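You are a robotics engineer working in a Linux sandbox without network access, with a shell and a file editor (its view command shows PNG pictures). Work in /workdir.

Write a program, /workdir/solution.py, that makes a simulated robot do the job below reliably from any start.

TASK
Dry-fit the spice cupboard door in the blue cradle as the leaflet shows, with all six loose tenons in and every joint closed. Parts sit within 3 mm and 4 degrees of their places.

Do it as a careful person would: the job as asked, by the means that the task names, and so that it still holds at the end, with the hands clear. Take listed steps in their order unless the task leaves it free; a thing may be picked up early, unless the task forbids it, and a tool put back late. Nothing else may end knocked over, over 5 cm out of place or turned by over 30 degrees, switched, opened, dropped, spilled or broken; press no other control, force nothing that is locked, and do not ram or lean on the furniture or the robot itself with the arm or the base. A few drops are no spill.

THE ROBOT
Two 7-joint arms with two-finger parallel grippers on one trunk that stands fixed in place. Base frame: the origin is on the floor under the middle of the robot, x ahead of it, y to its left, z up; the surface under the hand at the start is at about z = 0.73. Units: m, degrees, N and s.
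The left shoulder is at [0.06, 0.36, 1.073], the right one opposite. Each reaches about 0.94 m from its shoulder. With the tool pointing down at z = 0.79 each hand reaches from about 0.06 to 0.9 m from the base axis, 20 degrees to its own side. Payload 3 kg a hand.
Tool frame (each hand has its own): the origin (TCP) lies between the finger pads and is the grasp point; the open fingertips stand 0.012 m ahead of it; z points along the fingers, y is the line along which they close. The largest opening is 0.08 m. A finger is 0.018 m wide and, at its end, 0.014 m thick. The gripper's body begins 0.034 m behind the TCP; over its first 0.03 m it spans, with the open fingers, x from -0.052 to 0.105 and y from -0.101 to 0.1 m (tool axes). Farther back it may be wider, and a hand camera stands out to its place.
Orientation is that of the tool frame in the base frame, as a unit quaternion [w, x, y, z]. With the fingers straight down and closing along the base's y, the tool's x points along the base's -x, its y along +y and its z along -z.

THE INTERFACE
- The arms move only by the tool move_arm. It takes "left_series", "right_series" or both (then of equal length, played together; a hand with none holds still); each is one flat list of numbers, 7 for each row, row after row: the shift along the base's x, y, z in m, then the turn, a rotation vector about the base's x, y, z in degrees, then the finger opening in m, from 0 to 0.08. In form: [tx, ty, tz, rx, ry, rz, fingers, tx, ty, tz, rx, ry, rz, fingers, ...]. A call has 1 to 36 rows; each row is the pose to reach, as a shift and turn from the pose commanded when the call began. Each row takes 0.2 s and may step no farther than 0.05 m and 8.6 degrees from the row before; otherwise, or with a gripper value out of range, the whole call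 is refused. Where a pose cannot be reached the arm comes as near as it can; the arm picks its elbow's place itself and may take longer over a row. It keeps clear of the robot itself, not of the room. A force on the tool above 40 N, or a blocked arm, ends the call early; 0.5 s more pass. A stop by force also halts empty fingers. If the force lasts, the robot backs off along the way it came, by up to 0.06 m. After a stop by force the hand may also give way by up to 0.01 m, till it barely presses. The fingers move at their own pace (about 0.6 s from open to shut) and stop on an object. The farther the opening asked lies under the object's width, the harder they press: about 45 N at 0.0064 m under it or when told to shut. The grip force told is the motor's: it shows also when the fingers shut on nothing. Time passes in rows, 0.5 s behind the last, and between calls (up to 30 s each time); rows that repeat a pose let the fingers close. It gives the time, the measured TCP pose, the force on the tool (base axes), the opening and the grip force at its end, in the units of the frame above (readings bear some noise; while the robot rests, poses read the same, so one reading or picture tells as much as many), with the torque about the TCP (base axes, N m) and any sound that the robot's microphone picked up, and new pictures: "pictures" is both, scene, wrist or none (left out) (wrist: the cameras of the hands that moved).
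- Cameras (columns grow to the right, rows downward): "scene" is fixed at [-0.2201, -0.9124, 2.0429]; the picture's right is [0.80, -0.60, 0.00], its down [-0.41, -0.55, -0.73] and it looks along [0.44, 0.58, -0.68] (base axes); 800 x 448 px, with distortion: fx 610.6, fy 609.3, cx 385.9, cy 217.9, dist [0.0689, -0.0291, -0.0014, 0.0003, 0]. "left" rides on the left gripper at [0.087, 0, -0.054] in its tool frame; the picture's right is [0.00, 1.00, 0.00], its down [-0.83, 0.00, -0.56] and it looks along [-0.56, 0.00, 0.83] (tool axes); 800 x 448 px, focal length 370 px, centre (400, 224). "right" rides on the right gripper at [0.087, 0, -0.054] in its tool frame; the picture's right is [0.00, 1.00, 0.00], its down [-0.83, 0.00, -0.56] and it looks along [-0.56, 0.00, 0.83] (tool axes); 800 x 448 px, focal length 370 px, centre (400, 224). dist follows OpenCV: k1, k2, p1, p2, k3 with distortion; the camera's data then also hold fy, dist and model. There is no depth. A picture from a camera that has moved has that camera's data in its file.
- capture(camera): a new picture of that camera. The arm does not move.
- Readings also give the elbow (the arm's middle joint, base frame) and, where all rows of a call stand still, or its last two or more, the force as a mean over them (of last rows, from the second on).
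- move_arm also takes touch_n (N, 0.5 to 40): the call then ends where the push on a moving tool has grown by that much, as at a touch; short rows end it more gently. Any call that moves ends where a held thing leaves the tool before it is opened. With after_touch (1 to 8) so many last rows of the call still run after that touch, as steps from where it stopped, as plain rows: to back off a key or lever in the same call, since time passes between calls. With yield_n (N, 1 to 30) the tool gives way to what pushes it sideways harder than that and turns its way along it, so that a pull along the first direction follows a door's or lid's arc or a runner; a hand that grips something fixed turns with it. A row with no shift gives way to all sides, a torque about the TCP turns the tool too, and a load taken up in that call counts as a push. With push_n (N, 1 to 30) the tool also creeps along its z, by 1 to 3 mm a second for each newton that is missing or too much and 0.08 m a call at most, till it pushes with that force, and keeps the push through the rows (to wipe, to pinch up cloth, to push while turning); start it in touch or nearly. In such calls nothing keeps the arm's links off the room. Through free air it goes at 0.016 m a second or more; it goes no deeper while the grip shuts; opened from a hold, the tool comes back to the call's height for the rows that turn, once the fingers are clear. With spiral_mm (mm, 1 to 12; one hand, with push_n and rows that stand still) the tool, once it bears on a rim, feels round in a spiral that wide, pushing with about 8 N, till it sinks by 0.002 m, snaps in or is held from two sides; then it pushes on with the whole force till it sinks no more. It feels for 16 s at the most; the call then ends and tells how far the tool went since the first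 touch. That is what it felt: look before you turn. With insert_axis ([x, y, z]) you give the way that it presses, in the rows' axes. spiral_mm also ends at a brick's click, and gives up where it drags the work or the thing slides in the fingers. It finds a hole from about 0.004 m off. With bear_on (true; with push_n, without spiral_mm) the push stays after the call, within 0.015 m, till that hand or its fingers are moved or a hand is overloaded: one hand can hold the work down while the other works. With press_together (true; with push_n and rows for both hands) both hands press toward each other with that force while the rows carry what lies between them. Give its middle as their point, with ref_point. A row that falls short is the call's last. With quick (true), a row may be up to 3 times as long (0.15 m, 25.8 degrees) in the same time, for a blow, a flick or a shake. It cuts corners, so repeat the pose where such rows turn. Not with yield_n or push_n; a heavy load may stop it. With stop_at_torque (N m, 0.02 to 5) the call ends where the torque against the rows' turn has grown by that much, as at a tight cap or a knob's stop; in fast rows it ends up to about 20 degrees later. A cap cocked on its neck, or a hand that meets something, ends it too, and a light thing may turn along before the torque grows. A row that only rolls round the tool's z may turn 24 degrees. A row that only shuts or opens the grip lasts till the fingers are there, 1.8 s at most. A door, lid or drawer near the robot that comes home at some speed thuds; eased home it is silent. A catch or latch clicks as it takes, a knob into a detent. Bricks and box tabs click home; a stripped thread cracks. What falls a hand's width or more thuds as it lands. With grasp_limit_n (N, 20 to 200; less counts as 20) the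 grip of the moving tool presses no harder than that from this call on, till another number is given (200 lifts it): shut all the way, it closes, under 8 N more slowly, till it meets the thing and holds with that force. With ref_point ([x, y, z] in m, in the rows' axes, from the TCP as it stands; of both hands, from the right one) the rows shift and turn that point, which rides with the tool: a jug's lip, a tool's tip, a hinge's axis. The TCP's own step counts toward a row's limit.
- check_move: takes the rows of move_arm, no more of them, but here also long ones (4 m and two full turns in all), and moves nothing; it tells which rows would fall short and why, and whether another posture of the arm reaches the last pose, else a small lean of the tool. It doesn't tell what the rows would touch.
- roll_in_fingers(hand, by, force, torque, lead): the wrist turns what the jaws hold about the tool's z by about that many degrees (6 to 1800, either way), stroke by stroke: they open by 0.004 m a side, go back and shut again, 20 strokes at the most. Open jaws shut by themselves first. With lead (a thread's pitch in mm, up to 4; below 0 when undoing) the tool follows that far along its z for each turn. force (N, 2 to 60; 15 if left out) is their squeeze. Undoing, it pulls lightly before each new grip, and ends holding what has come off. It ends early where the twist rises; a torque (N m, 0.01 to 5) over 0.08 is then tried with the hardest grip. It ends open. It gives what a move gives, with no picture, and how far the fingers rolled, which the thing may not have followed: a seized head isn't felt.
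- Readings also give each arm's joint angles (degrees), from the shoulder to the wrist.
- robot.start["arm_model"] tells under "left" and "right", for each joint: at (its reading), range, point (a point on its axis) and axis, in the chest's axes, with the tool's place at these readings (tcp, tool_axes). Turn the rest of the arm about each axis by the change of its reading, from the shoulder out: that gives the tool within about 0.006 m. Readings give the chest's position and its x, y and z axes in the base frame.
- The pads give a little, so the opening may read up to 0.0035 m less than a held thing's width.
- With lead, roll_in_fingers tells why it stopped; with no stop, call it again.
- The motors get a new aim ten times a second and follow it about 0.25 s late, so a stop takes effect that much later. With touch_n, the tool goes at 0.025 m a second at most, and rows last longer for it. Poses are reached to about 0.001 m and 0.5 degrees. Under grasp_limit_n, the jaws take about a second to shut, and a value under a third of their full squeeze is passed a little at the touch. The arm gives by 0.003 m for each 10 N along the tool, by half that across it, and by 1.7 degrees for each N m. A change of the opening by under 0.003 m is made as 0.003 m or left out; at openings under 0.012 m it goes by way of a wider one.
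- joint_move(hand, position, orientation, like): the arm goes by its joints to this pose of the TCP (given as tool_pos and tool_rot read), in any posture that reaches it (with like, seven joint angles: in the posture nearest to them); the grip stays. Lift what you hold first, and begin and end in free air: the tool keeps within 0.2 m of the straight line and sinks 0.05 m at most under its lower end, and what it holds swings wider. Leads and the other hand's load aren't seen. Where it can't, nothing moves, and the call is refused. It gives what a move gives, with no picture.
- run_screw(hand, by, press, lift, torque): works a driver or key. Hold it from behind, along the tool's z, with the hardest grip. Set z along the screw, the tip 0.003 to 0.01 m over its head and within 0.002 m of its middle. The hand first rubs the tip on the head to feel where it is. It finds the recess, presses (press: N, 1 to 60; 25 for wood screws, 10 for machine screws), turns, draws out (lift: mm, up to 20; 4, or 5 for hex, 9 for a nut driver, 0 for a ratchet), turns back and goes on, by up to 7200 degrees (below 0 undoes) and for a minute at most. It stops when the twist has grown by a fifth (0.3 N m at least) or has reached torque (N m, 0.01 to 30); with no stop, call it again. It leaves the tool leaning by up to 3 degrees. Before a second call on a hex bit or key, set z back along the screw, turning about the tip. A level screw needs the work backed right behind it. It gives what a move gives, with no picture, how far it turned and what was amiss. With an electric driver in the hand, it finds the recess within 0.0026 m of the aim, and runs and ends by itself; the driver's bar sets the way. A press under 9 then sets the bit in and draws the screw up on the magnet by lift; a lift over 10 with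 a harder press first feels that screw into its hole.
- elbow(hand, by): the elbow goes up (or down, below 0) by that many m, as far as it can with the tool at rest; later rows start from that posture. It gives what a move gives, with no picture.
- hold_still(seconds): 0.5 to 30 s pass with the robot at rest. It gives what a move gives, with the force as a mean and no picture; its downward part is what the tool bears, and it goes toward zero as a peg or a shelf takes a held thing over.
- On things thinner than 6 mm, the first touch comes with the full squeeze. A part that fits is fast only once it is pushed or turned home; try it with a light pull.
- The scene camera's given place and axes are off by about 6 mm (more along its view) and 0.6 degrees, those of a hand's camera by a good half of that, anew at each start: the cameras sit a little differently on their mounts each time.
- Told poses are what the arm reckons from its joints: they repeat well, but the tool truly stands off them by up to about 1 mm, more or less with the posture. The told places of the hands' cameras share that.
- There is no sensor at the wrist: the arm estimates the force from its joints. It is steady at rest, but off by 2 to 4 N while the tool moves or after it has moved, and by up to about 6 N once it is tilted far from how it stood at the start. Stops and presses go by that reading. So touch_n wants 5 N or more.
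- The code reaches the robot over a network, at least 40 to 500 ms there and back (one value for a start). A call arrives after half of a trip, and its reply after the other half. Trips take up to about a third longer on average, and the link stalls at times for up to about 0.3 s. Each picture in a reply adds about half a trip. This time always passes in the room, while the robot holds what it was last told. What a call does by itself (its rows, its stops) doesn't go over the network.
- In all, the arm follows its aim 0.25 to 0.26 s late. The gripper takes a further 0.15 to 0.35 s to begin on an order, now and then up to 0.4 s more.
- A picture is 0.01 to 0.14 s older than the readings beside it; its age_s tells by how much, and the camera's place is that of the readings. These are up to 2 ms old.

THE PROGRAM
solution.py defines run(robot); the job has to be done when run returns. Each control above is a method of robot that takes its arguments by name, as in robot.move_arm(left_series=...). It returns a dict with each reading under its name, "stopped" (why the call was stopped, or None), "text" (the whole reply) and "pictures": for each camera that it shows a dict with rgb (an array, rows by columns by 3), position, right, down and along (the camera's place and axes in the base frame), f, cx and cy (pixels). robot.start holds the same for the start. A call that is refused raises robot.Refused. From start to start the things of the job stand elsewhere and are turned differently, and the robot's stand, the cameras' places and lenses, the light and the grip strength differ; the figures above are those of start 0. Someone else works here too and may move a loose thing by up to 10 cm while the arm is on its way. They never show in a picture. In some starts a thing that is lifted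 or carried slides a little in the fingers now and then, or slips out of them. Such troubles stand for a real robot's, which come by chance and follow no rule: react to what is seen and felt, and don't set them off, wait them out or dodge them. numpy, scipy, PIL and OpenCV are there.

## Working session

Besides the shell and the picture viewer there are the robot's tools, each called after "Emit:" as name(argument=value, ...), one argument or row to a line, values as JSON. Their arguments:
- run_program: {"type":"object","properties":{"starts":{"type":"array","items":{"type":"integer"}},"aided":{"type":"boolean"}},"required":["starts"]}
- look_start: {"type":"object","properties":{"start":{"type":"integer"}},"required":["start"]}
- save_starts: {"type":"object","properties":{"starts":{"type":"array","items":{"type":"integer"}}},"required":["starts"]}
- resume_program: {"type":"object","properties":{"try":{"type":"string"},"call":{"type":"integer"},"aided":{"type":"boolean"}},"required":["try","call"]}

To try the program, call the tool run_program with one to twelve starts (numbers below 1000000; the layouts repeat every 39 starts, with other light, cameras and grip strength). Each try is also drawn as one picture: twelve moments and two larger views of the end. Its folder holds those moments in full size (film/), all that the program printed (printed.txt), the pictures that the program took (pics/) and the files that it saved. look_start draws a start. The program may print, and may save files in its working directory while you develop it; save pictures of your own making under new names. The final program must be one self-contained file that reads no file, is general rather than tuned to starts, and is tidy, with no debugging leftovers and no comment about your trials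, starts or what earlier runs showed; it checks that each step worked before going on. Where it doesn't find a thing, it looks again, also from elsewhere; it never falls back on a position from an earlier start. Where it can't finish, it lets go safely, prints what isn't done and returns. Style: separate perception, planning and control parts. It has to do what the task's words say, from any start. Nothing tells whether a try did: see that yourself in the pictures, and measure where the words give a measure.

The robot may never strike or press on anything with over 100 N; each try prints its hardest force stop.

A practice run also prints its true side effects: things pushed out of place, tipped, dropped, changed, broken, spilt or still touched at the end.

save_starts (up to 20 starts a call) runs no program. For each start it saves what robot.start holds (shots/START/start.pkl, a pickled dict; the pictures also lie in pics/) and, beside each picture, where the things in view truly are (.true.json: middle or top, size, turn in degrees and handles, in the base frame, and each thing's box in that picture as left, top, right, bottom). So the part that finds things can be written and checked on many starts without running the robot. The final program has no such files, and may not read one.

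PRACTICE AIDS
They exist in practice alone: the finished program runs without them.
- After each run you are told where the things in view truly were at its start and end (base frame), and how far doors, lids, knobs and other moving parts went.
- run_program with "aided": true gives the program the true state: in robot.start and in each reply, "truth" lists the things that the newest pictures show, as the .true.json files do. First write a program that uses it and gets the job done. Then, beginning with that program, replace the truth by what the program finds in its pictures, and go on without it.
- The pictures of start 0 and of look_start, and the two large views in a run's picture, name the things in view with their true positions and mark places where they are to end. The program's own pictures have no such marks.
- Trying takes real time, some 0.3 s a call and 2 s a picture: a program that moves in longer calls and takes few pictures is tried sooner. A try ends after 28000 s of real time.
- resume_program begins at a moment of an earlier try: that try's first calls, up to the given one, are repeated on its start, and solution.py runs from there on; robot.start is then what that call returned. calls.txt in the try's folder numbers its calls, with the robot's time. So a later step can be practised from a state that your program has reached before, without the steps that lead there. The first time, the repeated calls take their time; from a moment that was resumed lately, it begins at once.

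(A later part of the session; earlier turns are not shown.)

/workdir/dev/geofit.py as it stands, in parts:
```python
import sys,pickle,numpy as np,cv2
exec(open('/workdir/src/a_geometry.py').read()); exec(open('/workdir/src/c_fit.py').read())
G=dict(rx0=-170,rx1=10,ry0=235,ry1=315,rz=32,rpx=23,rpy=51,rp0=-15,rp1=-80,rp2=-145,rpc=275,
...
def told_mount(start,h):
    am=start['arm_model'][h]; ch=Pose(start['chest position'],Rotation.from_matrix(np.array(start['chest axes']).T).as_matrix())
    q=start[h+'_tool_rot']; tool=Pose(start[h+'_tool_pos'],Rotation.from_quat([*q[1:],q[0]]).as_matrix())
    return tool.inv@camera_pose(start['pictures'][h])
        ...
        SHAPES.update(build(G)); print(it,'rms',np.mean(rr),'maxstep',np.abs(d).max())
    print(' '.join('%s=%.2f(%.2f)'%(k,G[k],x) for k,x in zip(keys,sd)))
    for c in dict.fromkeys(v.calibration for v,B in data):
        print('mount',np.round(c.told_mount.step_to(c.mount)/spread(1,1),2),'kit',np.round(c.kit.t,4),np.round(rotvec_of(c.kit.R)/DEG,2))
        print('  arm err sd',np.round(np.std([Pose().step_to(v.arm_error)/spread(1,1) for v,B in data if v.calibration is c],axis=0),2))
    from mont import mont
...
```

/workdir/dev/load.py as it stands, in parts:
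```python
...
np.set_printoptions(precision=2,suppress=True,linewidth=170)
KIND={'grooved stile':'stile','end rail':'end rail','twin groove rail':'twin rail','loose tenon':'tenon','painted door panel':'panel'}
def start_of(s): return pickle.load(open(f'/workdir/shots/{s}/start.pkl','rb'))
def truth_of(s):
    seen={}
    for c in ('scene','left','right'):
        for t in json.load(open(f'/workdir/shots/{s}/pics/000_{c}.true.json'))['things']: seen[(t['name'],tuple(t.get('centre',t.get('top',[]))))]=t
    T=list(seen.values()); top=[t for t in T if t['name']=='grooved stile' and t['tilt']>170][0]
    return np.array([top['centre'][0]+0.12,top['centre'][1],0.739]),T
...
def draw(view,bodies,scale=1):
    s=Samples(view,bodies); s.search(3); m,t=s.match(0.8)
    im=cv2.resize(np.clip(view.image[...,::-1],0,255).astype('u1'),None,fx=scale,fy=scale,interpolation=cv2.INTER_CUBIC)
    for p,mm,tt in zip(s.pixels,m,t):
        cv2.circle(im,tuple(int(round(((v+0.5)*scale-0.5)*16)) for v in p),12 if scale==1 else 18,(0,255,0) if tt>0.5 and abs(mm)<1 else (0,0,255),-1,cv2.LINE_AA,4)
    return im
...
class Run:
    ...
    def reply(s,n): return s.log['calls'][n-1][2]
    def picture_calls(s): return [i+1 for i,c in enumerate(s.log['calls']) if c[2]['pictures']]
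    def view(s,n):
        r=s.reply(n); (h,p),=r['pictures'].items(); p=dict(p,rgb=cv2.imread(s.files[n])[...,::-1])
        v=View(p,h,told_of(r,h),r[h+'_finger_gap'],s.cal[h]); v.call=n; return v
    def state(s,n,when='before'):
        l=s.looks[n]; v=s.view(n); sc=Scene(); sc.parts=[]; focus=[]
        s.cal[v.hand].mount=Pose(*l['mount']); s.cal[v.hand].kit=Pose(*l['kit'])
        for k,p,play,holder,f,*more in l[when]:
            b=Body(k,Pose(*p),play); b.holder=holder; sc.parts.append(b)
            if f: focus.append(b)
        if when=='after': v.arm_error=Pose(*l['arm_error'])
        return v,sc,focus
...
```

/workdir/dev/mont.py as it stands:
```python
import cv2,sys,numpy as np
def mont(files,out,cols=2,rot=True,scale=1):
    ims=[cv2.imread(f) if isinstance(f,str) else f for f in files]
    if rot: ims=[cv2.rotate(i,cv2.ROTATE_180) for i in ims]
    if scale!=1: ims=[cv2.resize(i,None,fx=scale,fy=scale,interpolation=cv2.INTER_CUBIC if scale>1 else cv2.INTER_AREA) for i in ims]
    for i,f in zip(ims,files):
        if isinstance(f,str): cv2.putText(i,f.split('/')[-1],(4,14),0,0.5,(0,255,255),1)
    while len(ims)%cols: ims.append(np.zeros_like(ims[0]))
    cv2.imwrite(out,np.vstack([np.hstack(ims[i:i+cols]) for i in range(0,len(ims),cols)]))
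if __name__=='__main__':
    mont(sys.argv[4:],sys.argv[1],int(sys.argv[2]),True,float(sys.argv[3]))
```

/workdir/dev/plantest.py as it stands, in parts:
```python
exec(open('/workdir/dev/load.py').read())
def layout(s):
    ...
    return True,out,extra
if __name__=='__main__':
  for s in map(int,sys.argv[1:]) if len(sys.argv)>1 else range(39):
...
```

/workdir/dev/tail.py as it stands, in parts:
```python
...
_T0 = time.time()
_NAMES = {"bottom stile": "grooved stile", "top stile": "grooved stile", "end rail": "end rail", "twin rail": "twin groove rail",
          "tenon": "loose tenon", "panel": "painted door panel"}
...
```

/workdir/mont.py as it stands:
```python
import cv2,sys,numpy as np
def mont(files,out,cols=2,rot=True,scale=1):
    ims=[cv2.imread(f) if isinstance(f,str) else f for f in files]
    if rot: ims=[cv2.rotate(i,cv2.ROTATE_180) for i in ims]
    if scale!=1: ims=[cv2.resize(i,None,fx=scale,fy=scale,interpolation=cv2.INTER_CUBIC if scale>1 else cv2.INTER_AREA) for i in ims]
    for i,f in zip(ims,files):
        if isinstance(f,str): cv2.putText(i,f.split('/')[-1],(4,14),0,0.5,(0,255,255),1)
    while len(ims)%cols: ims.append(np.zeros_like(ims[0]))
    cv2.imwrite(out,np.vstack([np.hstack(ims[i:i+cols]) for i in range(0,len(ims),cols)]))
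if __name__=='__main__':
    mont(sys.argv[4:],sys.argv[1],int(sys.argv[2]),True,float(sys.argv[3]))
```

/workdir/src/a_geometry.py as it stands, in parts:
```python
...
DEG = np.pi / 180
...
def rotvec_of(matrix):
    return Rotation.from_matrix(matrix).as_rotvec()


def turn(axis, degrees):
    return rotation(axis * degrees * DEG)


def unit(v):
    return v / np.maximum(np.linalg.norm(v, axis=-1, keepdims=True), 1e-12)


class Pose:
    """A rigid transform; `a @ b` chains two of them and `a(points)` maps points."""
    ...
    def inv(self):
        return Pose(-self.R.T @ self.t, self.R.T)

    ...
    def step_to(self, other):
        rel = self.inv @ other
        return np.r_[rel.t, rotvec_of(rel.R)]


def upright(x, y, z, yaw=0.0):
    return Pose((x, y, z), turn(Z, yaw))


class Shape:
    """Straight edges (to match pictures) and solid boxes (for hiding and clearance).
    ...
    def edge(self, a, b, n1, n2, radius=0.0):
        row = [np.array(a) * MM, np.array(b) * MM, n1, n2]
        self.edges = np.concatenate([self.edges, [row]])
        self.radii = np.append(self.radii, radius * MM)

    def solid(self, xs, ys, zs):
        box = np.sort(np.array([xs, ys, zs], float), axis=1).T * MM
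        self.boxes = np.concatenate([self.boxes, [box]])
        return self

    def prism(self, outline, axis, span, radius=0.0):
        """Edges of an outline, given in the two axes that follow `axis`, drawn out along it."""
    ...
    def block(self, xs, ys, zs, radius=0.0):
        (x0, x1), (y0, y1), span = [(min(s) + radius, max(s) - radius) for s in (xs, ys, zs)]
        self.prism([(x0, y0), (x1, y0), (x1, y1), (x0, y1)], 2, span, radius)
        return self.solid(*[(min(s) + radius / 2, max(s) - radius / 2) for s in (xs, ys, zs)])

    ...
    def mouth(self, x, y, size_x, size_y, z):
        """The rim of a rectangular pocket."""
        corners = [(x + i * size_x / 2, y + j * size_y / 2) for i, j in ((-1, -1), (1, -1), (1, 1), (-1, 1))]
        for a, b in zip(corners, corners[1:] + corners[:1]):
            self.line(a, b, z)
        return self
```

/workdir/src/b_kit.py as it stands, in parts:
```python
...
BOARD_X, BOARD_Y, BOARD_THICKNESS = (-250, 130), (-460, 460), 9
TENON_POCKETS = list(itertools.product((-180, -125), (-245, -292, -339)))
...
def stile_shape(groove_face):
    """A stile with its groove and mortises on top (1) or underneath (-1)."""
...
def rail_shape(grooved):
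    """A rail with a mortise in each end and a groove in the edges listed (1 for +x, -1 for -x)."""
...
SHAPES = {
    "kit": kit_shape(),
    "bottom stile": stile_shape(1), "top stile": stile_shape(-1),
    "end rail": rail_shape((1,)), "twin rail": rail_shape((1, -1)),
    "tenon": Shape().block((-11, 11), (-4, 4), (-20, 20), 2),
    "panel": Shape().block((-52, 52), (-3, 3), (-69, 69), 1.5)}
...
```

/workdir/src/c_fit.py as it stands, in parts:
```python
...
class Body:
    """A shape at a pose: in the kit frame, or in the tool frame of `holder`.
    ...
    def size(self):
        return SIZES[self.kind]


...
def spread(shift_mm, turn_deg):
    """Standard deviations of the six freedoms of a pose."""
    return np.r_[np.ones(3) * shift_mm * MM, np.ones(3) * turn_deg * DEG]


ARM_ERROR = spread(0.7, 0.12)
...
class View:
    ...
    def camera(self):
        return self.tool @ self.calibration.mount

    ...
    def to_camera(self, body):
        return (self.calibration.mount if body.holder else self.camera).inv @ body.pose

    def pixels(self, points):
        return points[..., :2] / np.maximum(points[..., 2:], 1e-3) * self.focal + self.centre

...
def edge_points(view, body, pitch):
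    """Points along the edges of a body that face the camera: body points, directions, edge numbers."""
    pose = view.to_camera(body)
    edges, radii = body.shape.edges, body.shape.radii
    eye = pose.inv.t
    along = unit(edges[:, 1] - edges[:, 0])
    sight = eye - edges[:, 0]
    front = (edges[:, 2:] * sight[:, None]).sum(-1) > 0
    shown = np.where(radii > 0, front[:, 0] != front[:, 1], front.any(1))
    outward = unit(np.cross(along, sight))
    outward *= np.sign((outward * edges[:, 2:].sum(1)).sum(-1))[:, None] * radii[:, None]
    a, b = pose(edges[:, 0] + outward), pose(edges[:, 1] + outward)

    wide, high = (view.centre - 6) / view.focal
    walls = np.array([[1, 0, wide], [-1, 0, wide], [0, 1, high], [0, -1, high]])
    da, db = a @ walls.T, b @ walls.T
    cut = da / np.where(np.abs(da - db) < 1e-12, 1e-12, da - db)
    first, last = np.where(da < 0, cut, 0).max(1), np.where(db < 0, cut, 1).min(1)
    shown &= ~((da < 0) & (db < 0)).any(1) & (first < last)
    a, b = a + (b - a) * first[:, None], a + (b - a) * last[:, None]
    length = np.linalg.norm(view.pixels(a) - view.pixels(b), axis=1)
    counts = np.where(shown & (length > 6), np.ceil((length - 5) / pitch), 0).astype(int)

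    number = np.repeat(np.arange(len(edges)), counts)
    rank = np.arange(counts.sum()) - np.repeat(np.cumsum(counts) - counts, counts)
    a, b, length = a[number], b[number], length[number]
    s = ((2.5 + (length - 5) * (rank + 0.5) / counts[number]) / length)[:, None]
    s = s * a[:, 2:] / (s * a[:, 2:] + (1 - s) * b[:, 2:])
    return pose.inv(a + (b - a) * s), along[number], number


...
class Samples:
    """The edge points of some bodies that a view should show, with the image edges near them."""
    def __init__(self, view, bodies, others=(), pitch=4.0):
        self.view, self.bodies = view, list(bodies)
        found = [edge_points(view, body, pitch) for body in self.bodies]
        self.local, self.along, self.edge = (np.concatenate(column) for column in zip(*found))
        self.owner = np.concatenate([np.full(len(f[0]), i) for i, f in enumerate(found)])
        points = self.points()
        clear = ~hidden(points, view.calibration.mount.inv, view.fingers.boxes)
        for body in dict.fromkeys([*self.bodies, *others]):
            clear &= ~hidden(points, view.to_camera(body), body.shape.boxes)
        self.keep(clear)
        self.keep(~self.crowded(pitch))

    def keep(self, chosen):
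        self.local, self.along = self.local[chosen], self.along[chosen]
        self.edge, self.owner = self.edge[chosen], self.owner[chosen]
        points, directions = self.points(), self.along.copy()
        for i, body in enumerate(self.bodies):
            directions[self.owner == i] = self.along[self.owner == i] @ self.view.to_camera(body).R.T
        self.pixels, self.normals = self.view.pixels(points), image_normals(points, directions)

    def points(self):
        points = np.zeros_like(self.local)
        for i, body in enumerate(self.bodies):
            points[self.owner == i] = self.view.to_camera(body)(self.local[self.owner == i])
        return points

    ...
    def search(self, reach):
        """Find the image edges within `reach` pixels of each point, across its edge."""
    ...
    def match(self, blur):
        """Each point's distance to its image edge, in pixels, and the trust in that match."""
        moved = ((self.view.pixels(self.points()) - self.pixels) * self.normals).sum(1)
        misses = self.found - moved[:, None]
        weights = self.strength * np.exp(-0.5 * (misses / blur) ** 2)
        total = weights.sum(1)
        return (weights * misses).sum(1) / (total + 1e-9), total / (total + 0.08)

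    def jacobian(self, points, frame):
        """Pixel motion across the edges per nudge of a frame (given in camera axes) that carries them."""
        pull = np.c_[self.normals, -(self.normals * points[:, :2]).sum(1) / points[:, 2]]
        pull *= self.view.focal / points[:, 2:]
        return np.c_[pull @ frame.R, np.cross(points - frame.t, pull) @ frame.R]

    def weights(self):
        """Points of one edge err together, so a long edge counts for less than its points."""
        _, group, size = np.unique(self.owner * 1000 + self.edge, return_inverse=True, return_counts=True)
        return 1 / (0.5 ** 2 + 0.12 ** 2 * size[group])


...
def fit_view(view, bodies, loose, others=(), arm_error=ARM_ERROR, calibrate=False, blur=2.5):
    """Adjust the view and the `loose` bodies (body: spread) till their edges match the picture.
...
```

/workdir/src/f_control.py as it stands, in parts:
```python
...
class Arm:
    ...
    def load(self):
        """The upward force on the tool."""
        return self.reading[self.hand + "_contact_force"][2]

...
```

View /workdir/v/a.png

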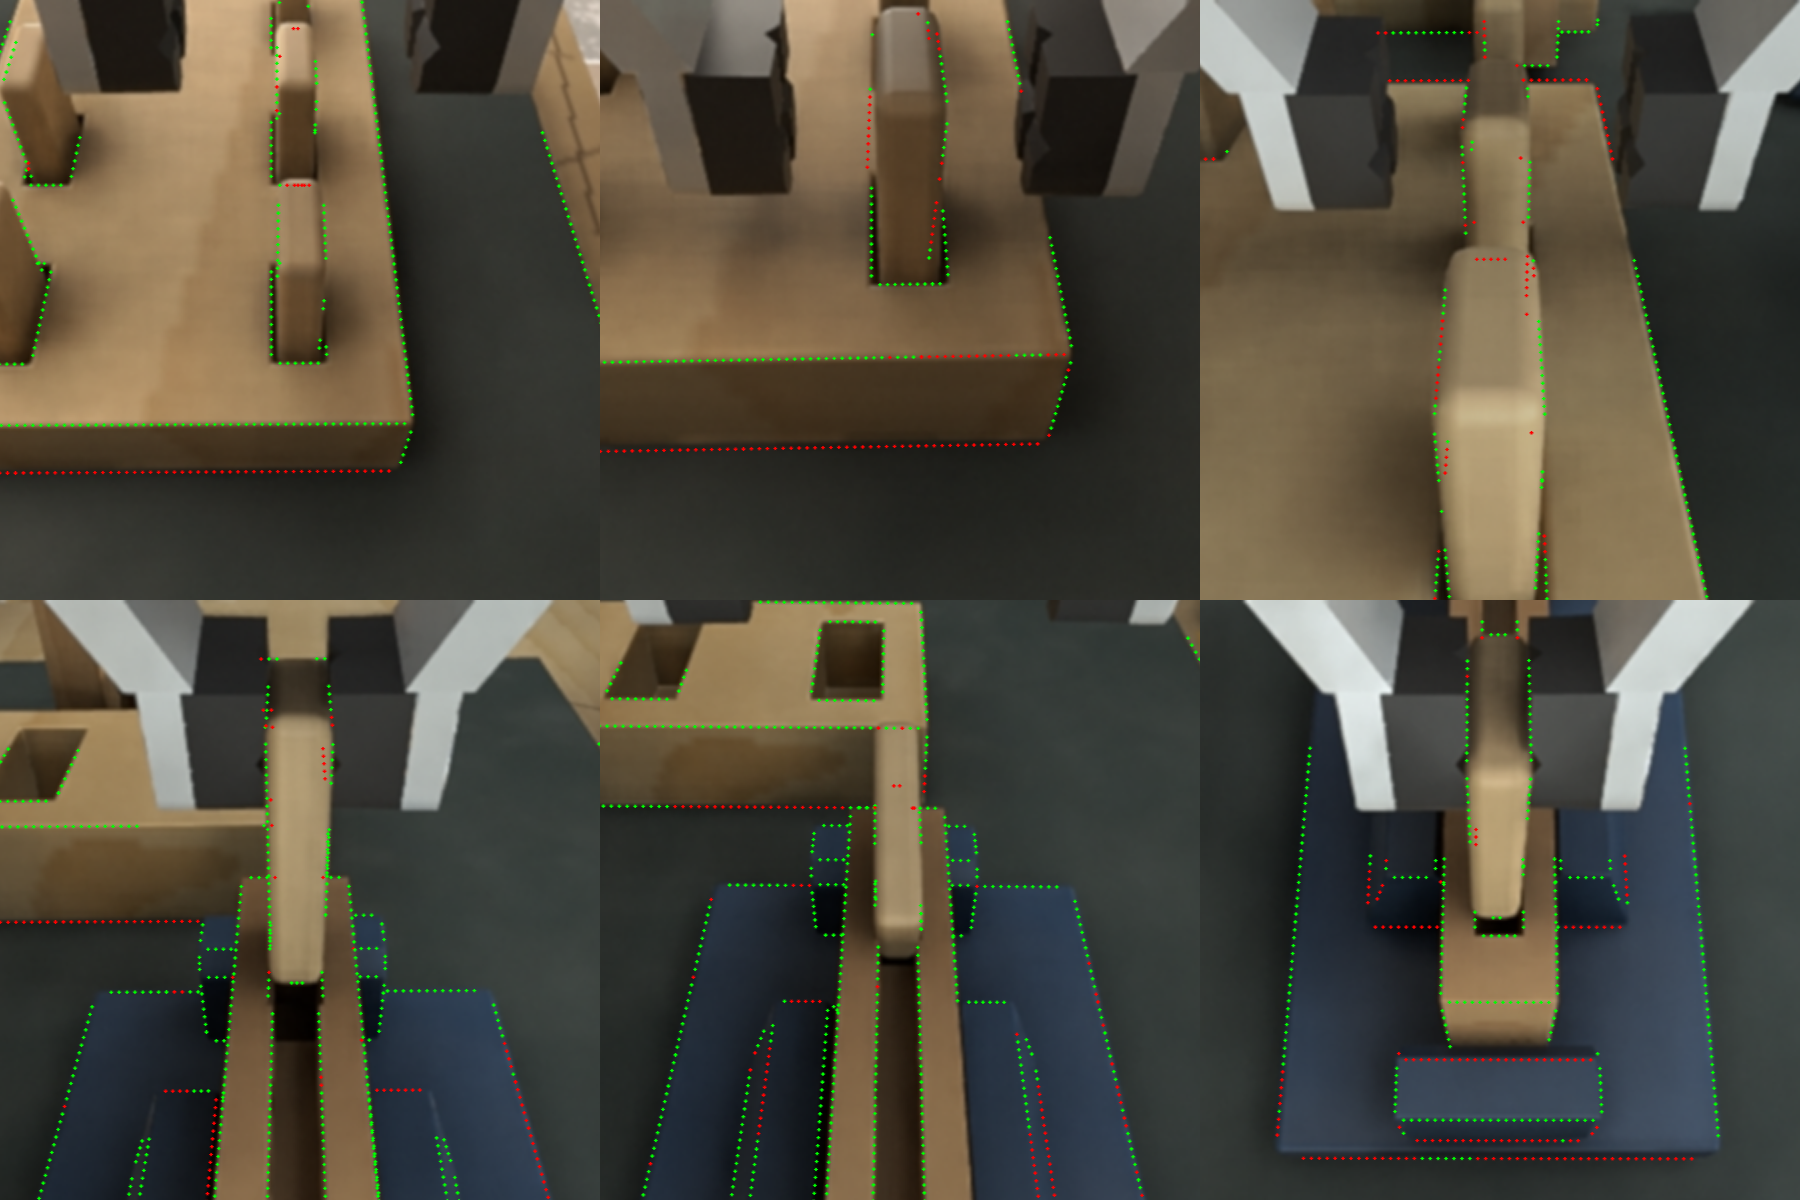

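```bash
cd /workdir; python3 - <<'E'
p='src/c_fit.py'; s=open(p).read()
s=s.replace('''    """Points along the edges of a body that face the camera: body points, directions, edge numbers."""''','''    """Points along the edges of a body that face the camera.

    Returns the points and their edges' directions in the body's frame, the edges' numbers,
    and the radius of those that are rounded and show only as a change of shade.
    """''')
s=s.replace('''    shown = np.where(radii > 0, front[:, 0] != front[:, 1], front.any(1))
    outward = unit(np.cross(along, sight))
    outward *= np.sign((outward * edges[:, 2:].sum(1)).sum(-1))[:, None] * radii[:, None]
''','''    shown, shaded, ridge = front.any(1), front.all(1), unit(edges[:, 2:].sum(1))
    outward = unit(np.cross(along, sight))
    outward *= np.sign((outward * ridge).sum(-1))[:, None]
    outward = np.where(shaded[:, None], ridge, outward) * radii[:, None]
    shown &= (radii == 0) | ~shaded | ((edges[:, 2:] * unit(sight)[:, None]).sum(-1).min(1) > 0.35)
''')
s=s.replace("    return pose.inv(a + (b - a) * s), along[number], number\n","    return pose.inv(a + (b - a) * s), along[number], number, (radii * shaded)[number]\n")
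s=s.replace("self.local, self.along, self.edge = (np","self.local, self.along, self.edge, self.softness = (np")
s=s.replace('''        self.edge, self.owner = self.edge[chosen], self.owner[chosen]
''','''        self.edge, self.owner, self.softness = self.edge[chosen], self.owner[chosen], self.softness[chosen]
''')
s=s.replace('''        return 1 / (0.5 ** 2 + 0.12 ** 2 * size[group])''','''        shading = 0.2 * self.softness * self.view.focal / self.points()[:, 2]
        return 1 / (0.5 ** 2 + (0.12 ** 2 + shading ** 2) * size[group])''')
open(p,'w').write(s)
E
cat > dev/geofit2.py <<'E'
exec(open('/workdir/dev/load.py').read())
G=dict(rx0=-170,rx1=10,ry0=230,ry1=310,rz=32,rpx=22.8,rpy=50.8,rpc=270,
 px0=-28,px1=68,py0=-358,py1=-222,pz=28,psx=8,psy=108,
 tx0=-200,tx1=-105,ty0=-364,ty1=-220,tz=20,tpx=10.4,tpy=24.4,
 sx0=-215,sx1=-95,sy0=98,sy1=122,sz=18,sn=11,
 cx=50,cy=185,cz=12,cr=2,by0=80,by1=130,bi=10.7,bt0=13.4,bt1=24,bo=32,bz=36,bc=31,
 ei=166.4,et=170.3,eo=182.4,eb=182.4,ex=20,ec=31.4,ez=36,
 mw=8.6,ml=23.2,gw=7.1,gd=8,tr=2.0,pr=1.5,tl=11,tw=4,th=20)
try: G.update(pickle.load(open('/workdir/dev/G.pkl','rb')))
except Exception: pass
def build(g):
    global MORTISE_LENGTH,MORTISE_WIDTH,GROOVE_WIDTH,GROOVE_DEPTH
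    g=type('A',(),g)
    k=Shape()
    k.block((g.rx0,g.rx1),(g.ry0,g.ry1),(0,g.rz))
    for x in (-15,-80,-145): k.mouth(x,g.rpc,g.rpx,g.rpy,g.rz)
    k.block((g.px0,g.px1),(g.py0,g.py1),(0,g.pz))
    for x in (-10,50): k.mouth(x,-290,g.psx,g.psy,g.pz)
    k.block((g.tx0,g.tx1),(g.ty0,g.ty1),(0,g.tz))
    for x,y in TENON_POCKETS: k.mouth(x,y,g.tpx,g.tpy,g.tz)
    for s in (-1,1):
        for xs in ((g.sx0,-190-g.sn),(-190+g.sn,-120-g.sn),(-120+g.sn,g.sx1)): k.block(xs,(s*g.sy0,s*g.sy1),(0,g.sz))
    k.block((-g.cx,g.cx),(-g.cy,g.cy),(0,g.cz),g.cr)
    for s in (-1,1):
        for t in (-1,1):
            k.prism([(g.cz,t*g.bi),(g.bc,t*g.bi),(g.bz,t*g.bt0),(g.bz,t*g.bt1),(g.cz,t*g.bo)],1,(s*g.by0,s*g.by1)).solid((t*g.bi,t*g.bt1),(s*g.by0,s*g.by1),(g.cz,g.bc))
        k.prism([(s*g.ei,g.cz),(s*g.ei,g.ec),(s*g.et,g.ez),(s*g.eo,g.ez),(s*g.eb,g.cz)],0,(-g.ex,g.ex)).solid((-g.ex,g.ex),(s*g.ei,s*g.eo),(g.cz,g.ec))
    k.mouth(-60,0,380,920,0.01); k.solid(BOARD_X,BOARD_Y,(-9,0))
    MORTISE_LENGTH,MORTISE_WIDTH,GROOVE_WIDTH,GROOVE_DEPTH=g.ml,g.mw,g.gw,g.gd
    return {'kit':k,"bottom stile": stile_shape(1), "top stile": stile_shape(-1),"end rail": rail_shape((1,)), "twin rail": rail_shape((1, -1)),'tenon':Shape().block((-g.tl,g.tl),(-g.tw,g.tw),(-g.th,g.th),g.tr),'panel':Shape().block((-52,52),(-3,3),(-69,69),g.pr)}
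def from_truth(T,org):
    B=[]
    for t in T:
        if t['name'] not in KIND: continue
        k=KIND[t['name']]; k={'stile':'top stile' if t['tilt']>90 else 'bottom stile'}.get(k,k)
        if 5<t['tilt']%180: continue
        B.append(Body(k,upright(*(np.array(t['centre'])-org),t['yaw'])@Pose(R=turn(X,2.3 if k=='panel' and t['tilt']==2 else 0)),spread(0.4,0.3 if t['tilt']%180==0 else 1)))
    return B
def gather(name,limit):
    R=Run(name); data=[]; known=from_truth(truth_of(int(R.dir.split('start')[1])%39)[1],R.origin); n_s=0
    for n in R.picture_calls():
        B=from_truth(R.reply(n)['truth'],R.origin)
        if n in R.looks: 
            v,sc,f=R.state(n,'after'); extra=[b for b in sc.parts if not b.holder]
            if any(b.holder and 'rail' in b.kind for b in sc.parts) and name=='010': continue
        else:
            n_s+=1; v=R.view(n); extra=known
            if n_s>13: continue
        B+=[Body(b.kind,b.pose,spread(0.5,0.5)) for b in extra if all(np.linalg.norm(b.pose.t-c.pose.t)>0.015 for c in B)]
        if name=='010': B+=[Body(b.kind,b.pose,b.play) for b in known if 'rail' in b.kind and all(np.linalg.norm(b.pose.t-c.pose.t)>0.015 for c in B)]
        data.append((v,[Body('kit',Pose())]+B))
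    return data[:limit]
if __name__=='__main__':
    SHAPES.update(build(G)); data=[]
    for name in sys.argv[2:]: data+=gather(name,90)
    print(len(data)); poses=[[b.pose for b in B] for v,B in data]
    for it in range(int(sys.argv[1])):
        for c in {v.calibration for v,B in data}: c.covariance=np.diag(np.r_[spread(1,0.2),spread(1,0.1)]**2)
        for (v,B),P in zip(data,poses):
            v.arm_error=Pose()
            for b,p in zip(B,P): b.pose=p
            fit_view(v,B,{b:b.play for b in B[1:]},calibrate=True,blur=4)
        keys=list(G); H=np.eye(len(keys))/(2.0**2); bvec=np.zeros(len(keys)); rr=[]; sh=[]
        pert=[build({**G,k:G[k]+0.1}) for k in keys]; base=build(G)
        for (v,B),P in zip(data,poses):
            s=Samples(v,B); s.search(8); m,t=s.match((3,2,1.5,1.0,0.8,0.8,0.8,0.8)[it]); pts=s.points(); Jg=np.zeros((len(m),len(keys)))
            for i,b in enumerate(B):
                sel=s.owner==i
                if not sel.any(): continue
                pose=v.to_camera(b); E=base[b.kind].edges[s.edge[sel]]
                L=E[:,1]-E[:,0]; u=(((s.local[sel]-E[:,0])*L).sum(1)/(L*L).sum(1))[:,None]
                off=s.local[sel]-(E[:,0]+u*L); r0=base[b.kind].radii[s.edge[sel]][:,None]
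                for j,Pp in enumerate(pert):
                    E2=Pp[b.kind].edges[s.edge[sel]]; r1=Pp[b.kind].radii[s.edge[sel]][:,None]
                    q=E2[:,0]+u*(E2[:,1]-E2[:,0])+off*np.where(r0>0,r1/np.maximum(r0,1e-9),0)
                    Jg[sel,j]=((v.pixels(pose(q))-v.pixels(pts[sel]))*s.normals[sel]).sum(1)/0.1
            Jv=np.hstack([-s.jacobian(pts,v.calibration.mount.inv)]+[s.jacobian(pts,v.to_camera(b))*(s.owner==i+1)[:,None] for i,b in enumerate(B[1:])])
            w=t*s.weights(); info=np.diag(1/np.concatenate([ARM_ERROR]+[b.play for b in B[1:]])**2); A=(Jv.T*w)@Jv+info; C=(Jg.T*w)@Jv
            drift=np.concatenate([Pose().step_to(v.arm_error)]+[p.step_to(b.pose) for p,b in zip(P[1:],B[1:])])
            H+=(Jg.T*w)@Jg-C@np.linalg.solve(A,C.T); bvec+=(Jg.T*w)@m-C@np.linalg.solve(A,(Jv.T*w)@m-info@drift); rr.append(np.sqrt((t*m*m).sum()/t.sum()))
            m,t=s.match(0.8); sh.append(((t>0.5)&(abs(m)<1)).mean())
        d=np.linalg.solve(H,bvec); sd=np.sqrt(np.diag(np.linalg.inv(H)))
        for k,x in zip(keys,d): G[k]+=x*1.3
        SHAPES.update(build(G)); print(it,'rms %.3f share %.3f maxstep %.2f'%(np.mean(rr),np.mean(sh),np.abs(d).max()),flush=True)
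    print(' '.join('%s=%.2f(%.2f)'%(k,G[k],x) for k,x in zip(keys,sd))); pickle.dump(G,open('/workdir/dev/G.pkl','wb'))
    for c in dict.fromkeys(v.calibration for v,B in data):
        print('mount',np.round(c.told_mount.step_to(c.mount)/spread(1,1),2),'kit',np.round(c.kit.t*1000,1),np.round(rotvec_of(c.kit.R)/DEG,2))
        print('  arm err sd',np.round(np.std([Pose().step_to(v.arm_error)/spread(1,1) for v,B in data if v.calibration is c],axis=0),2))
    mont([draw(v,B) for v,B in data if v.call in (107,139,169,188,269,307)],'/workdir/v/a.png')
E
time python3 dev/geofit2.py 6 010
```

```text
41
0 rms 1.189 share 0.738 maxstep 2.57
1 rms 0.884 share 0.791 maxstep 1.46
2 rms 0.775 share 0.803 maxstep 0.69
3 rms 0.641 share 0.815 maxstep 0.51
4 rms 0.625 share 0.783 maxstep 0.82
5 rms 0.588 share 0.815 maxstep 0.27
rx0=-170.19(0.04) rx1=10.26(0.05) ry0=230.28(0.04) ry1=310.19(0.05) rz=31.92(0.04) rpx=22.47(0.04) rpy=50.37(0.07) rpc=270.22(0.05) px0=-27.87(0.02) px1=68.33(0.05) py0=-357.82(0.03) py1=-222.23(0.03) pz=27.60(0.02) psx=8.63(0.05) psy=106.89(0.09) tx0=-200.16(0.02) tx1=-105.27(0.02) ty0=-363.61(0.02) ty1=-219.96(0.02) tz=19.06(0.02) tpx=10.54(0.02) tpy=24.42(0.03) sx0=-215.39(0.05) sx1=-95.30(0.02) sy0=98.02(0.03) sy1=121.60(0.03) sz=17.94(0.02) sn=11.20(0.02) cx=49.34(0.09) cy=183.93(0.08) cz=11.73(0.08) cr=-0.74(0.21) by0=79.92(0.03) by1=129.80(0.04) bi=10.76(0.04) bt0=13.31(0.02) bt1=23.95(0.02) bo=32.21(0.05) bz=35.94(0.04) bc=30.44(0.09) ei=165.91(0.04) et=169.84(0.04) eo=182.03(0.04) eb=181.42(0.09) ex=19.87(0.02) ec=31.16(0.07) ez=36.16(0.04) mw=8.36(0.03) ml=23.02(0.07) gw=6.95(0.01) gd=7.80(0.05) tr=2.50(0.09) pr=2.37(0.17) tl=11.04(0.05) tw=4.01(0.01) th=20.29(0.06)
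mount [ 2.57 -2.74  3.5  -0.04 -0.28  0.17] kit [635.6   8.9 739. ] [-0.13 -0.08 -0.1 ]
  arm err sd [0.25 0.38 0.46 0.12 0.1  0.06]
mount [ 0.08 -2.77  1.36 -0.11  0.29  0.12] kit [635.7  10.5 739.6] [ 0.12 -0.01  0.11]
  arm err sd [0.37 0.24 0.39 0.17 0.12 0.08]
real	0m39.292s
user	1m13.060s
sys	0m0.382s
```

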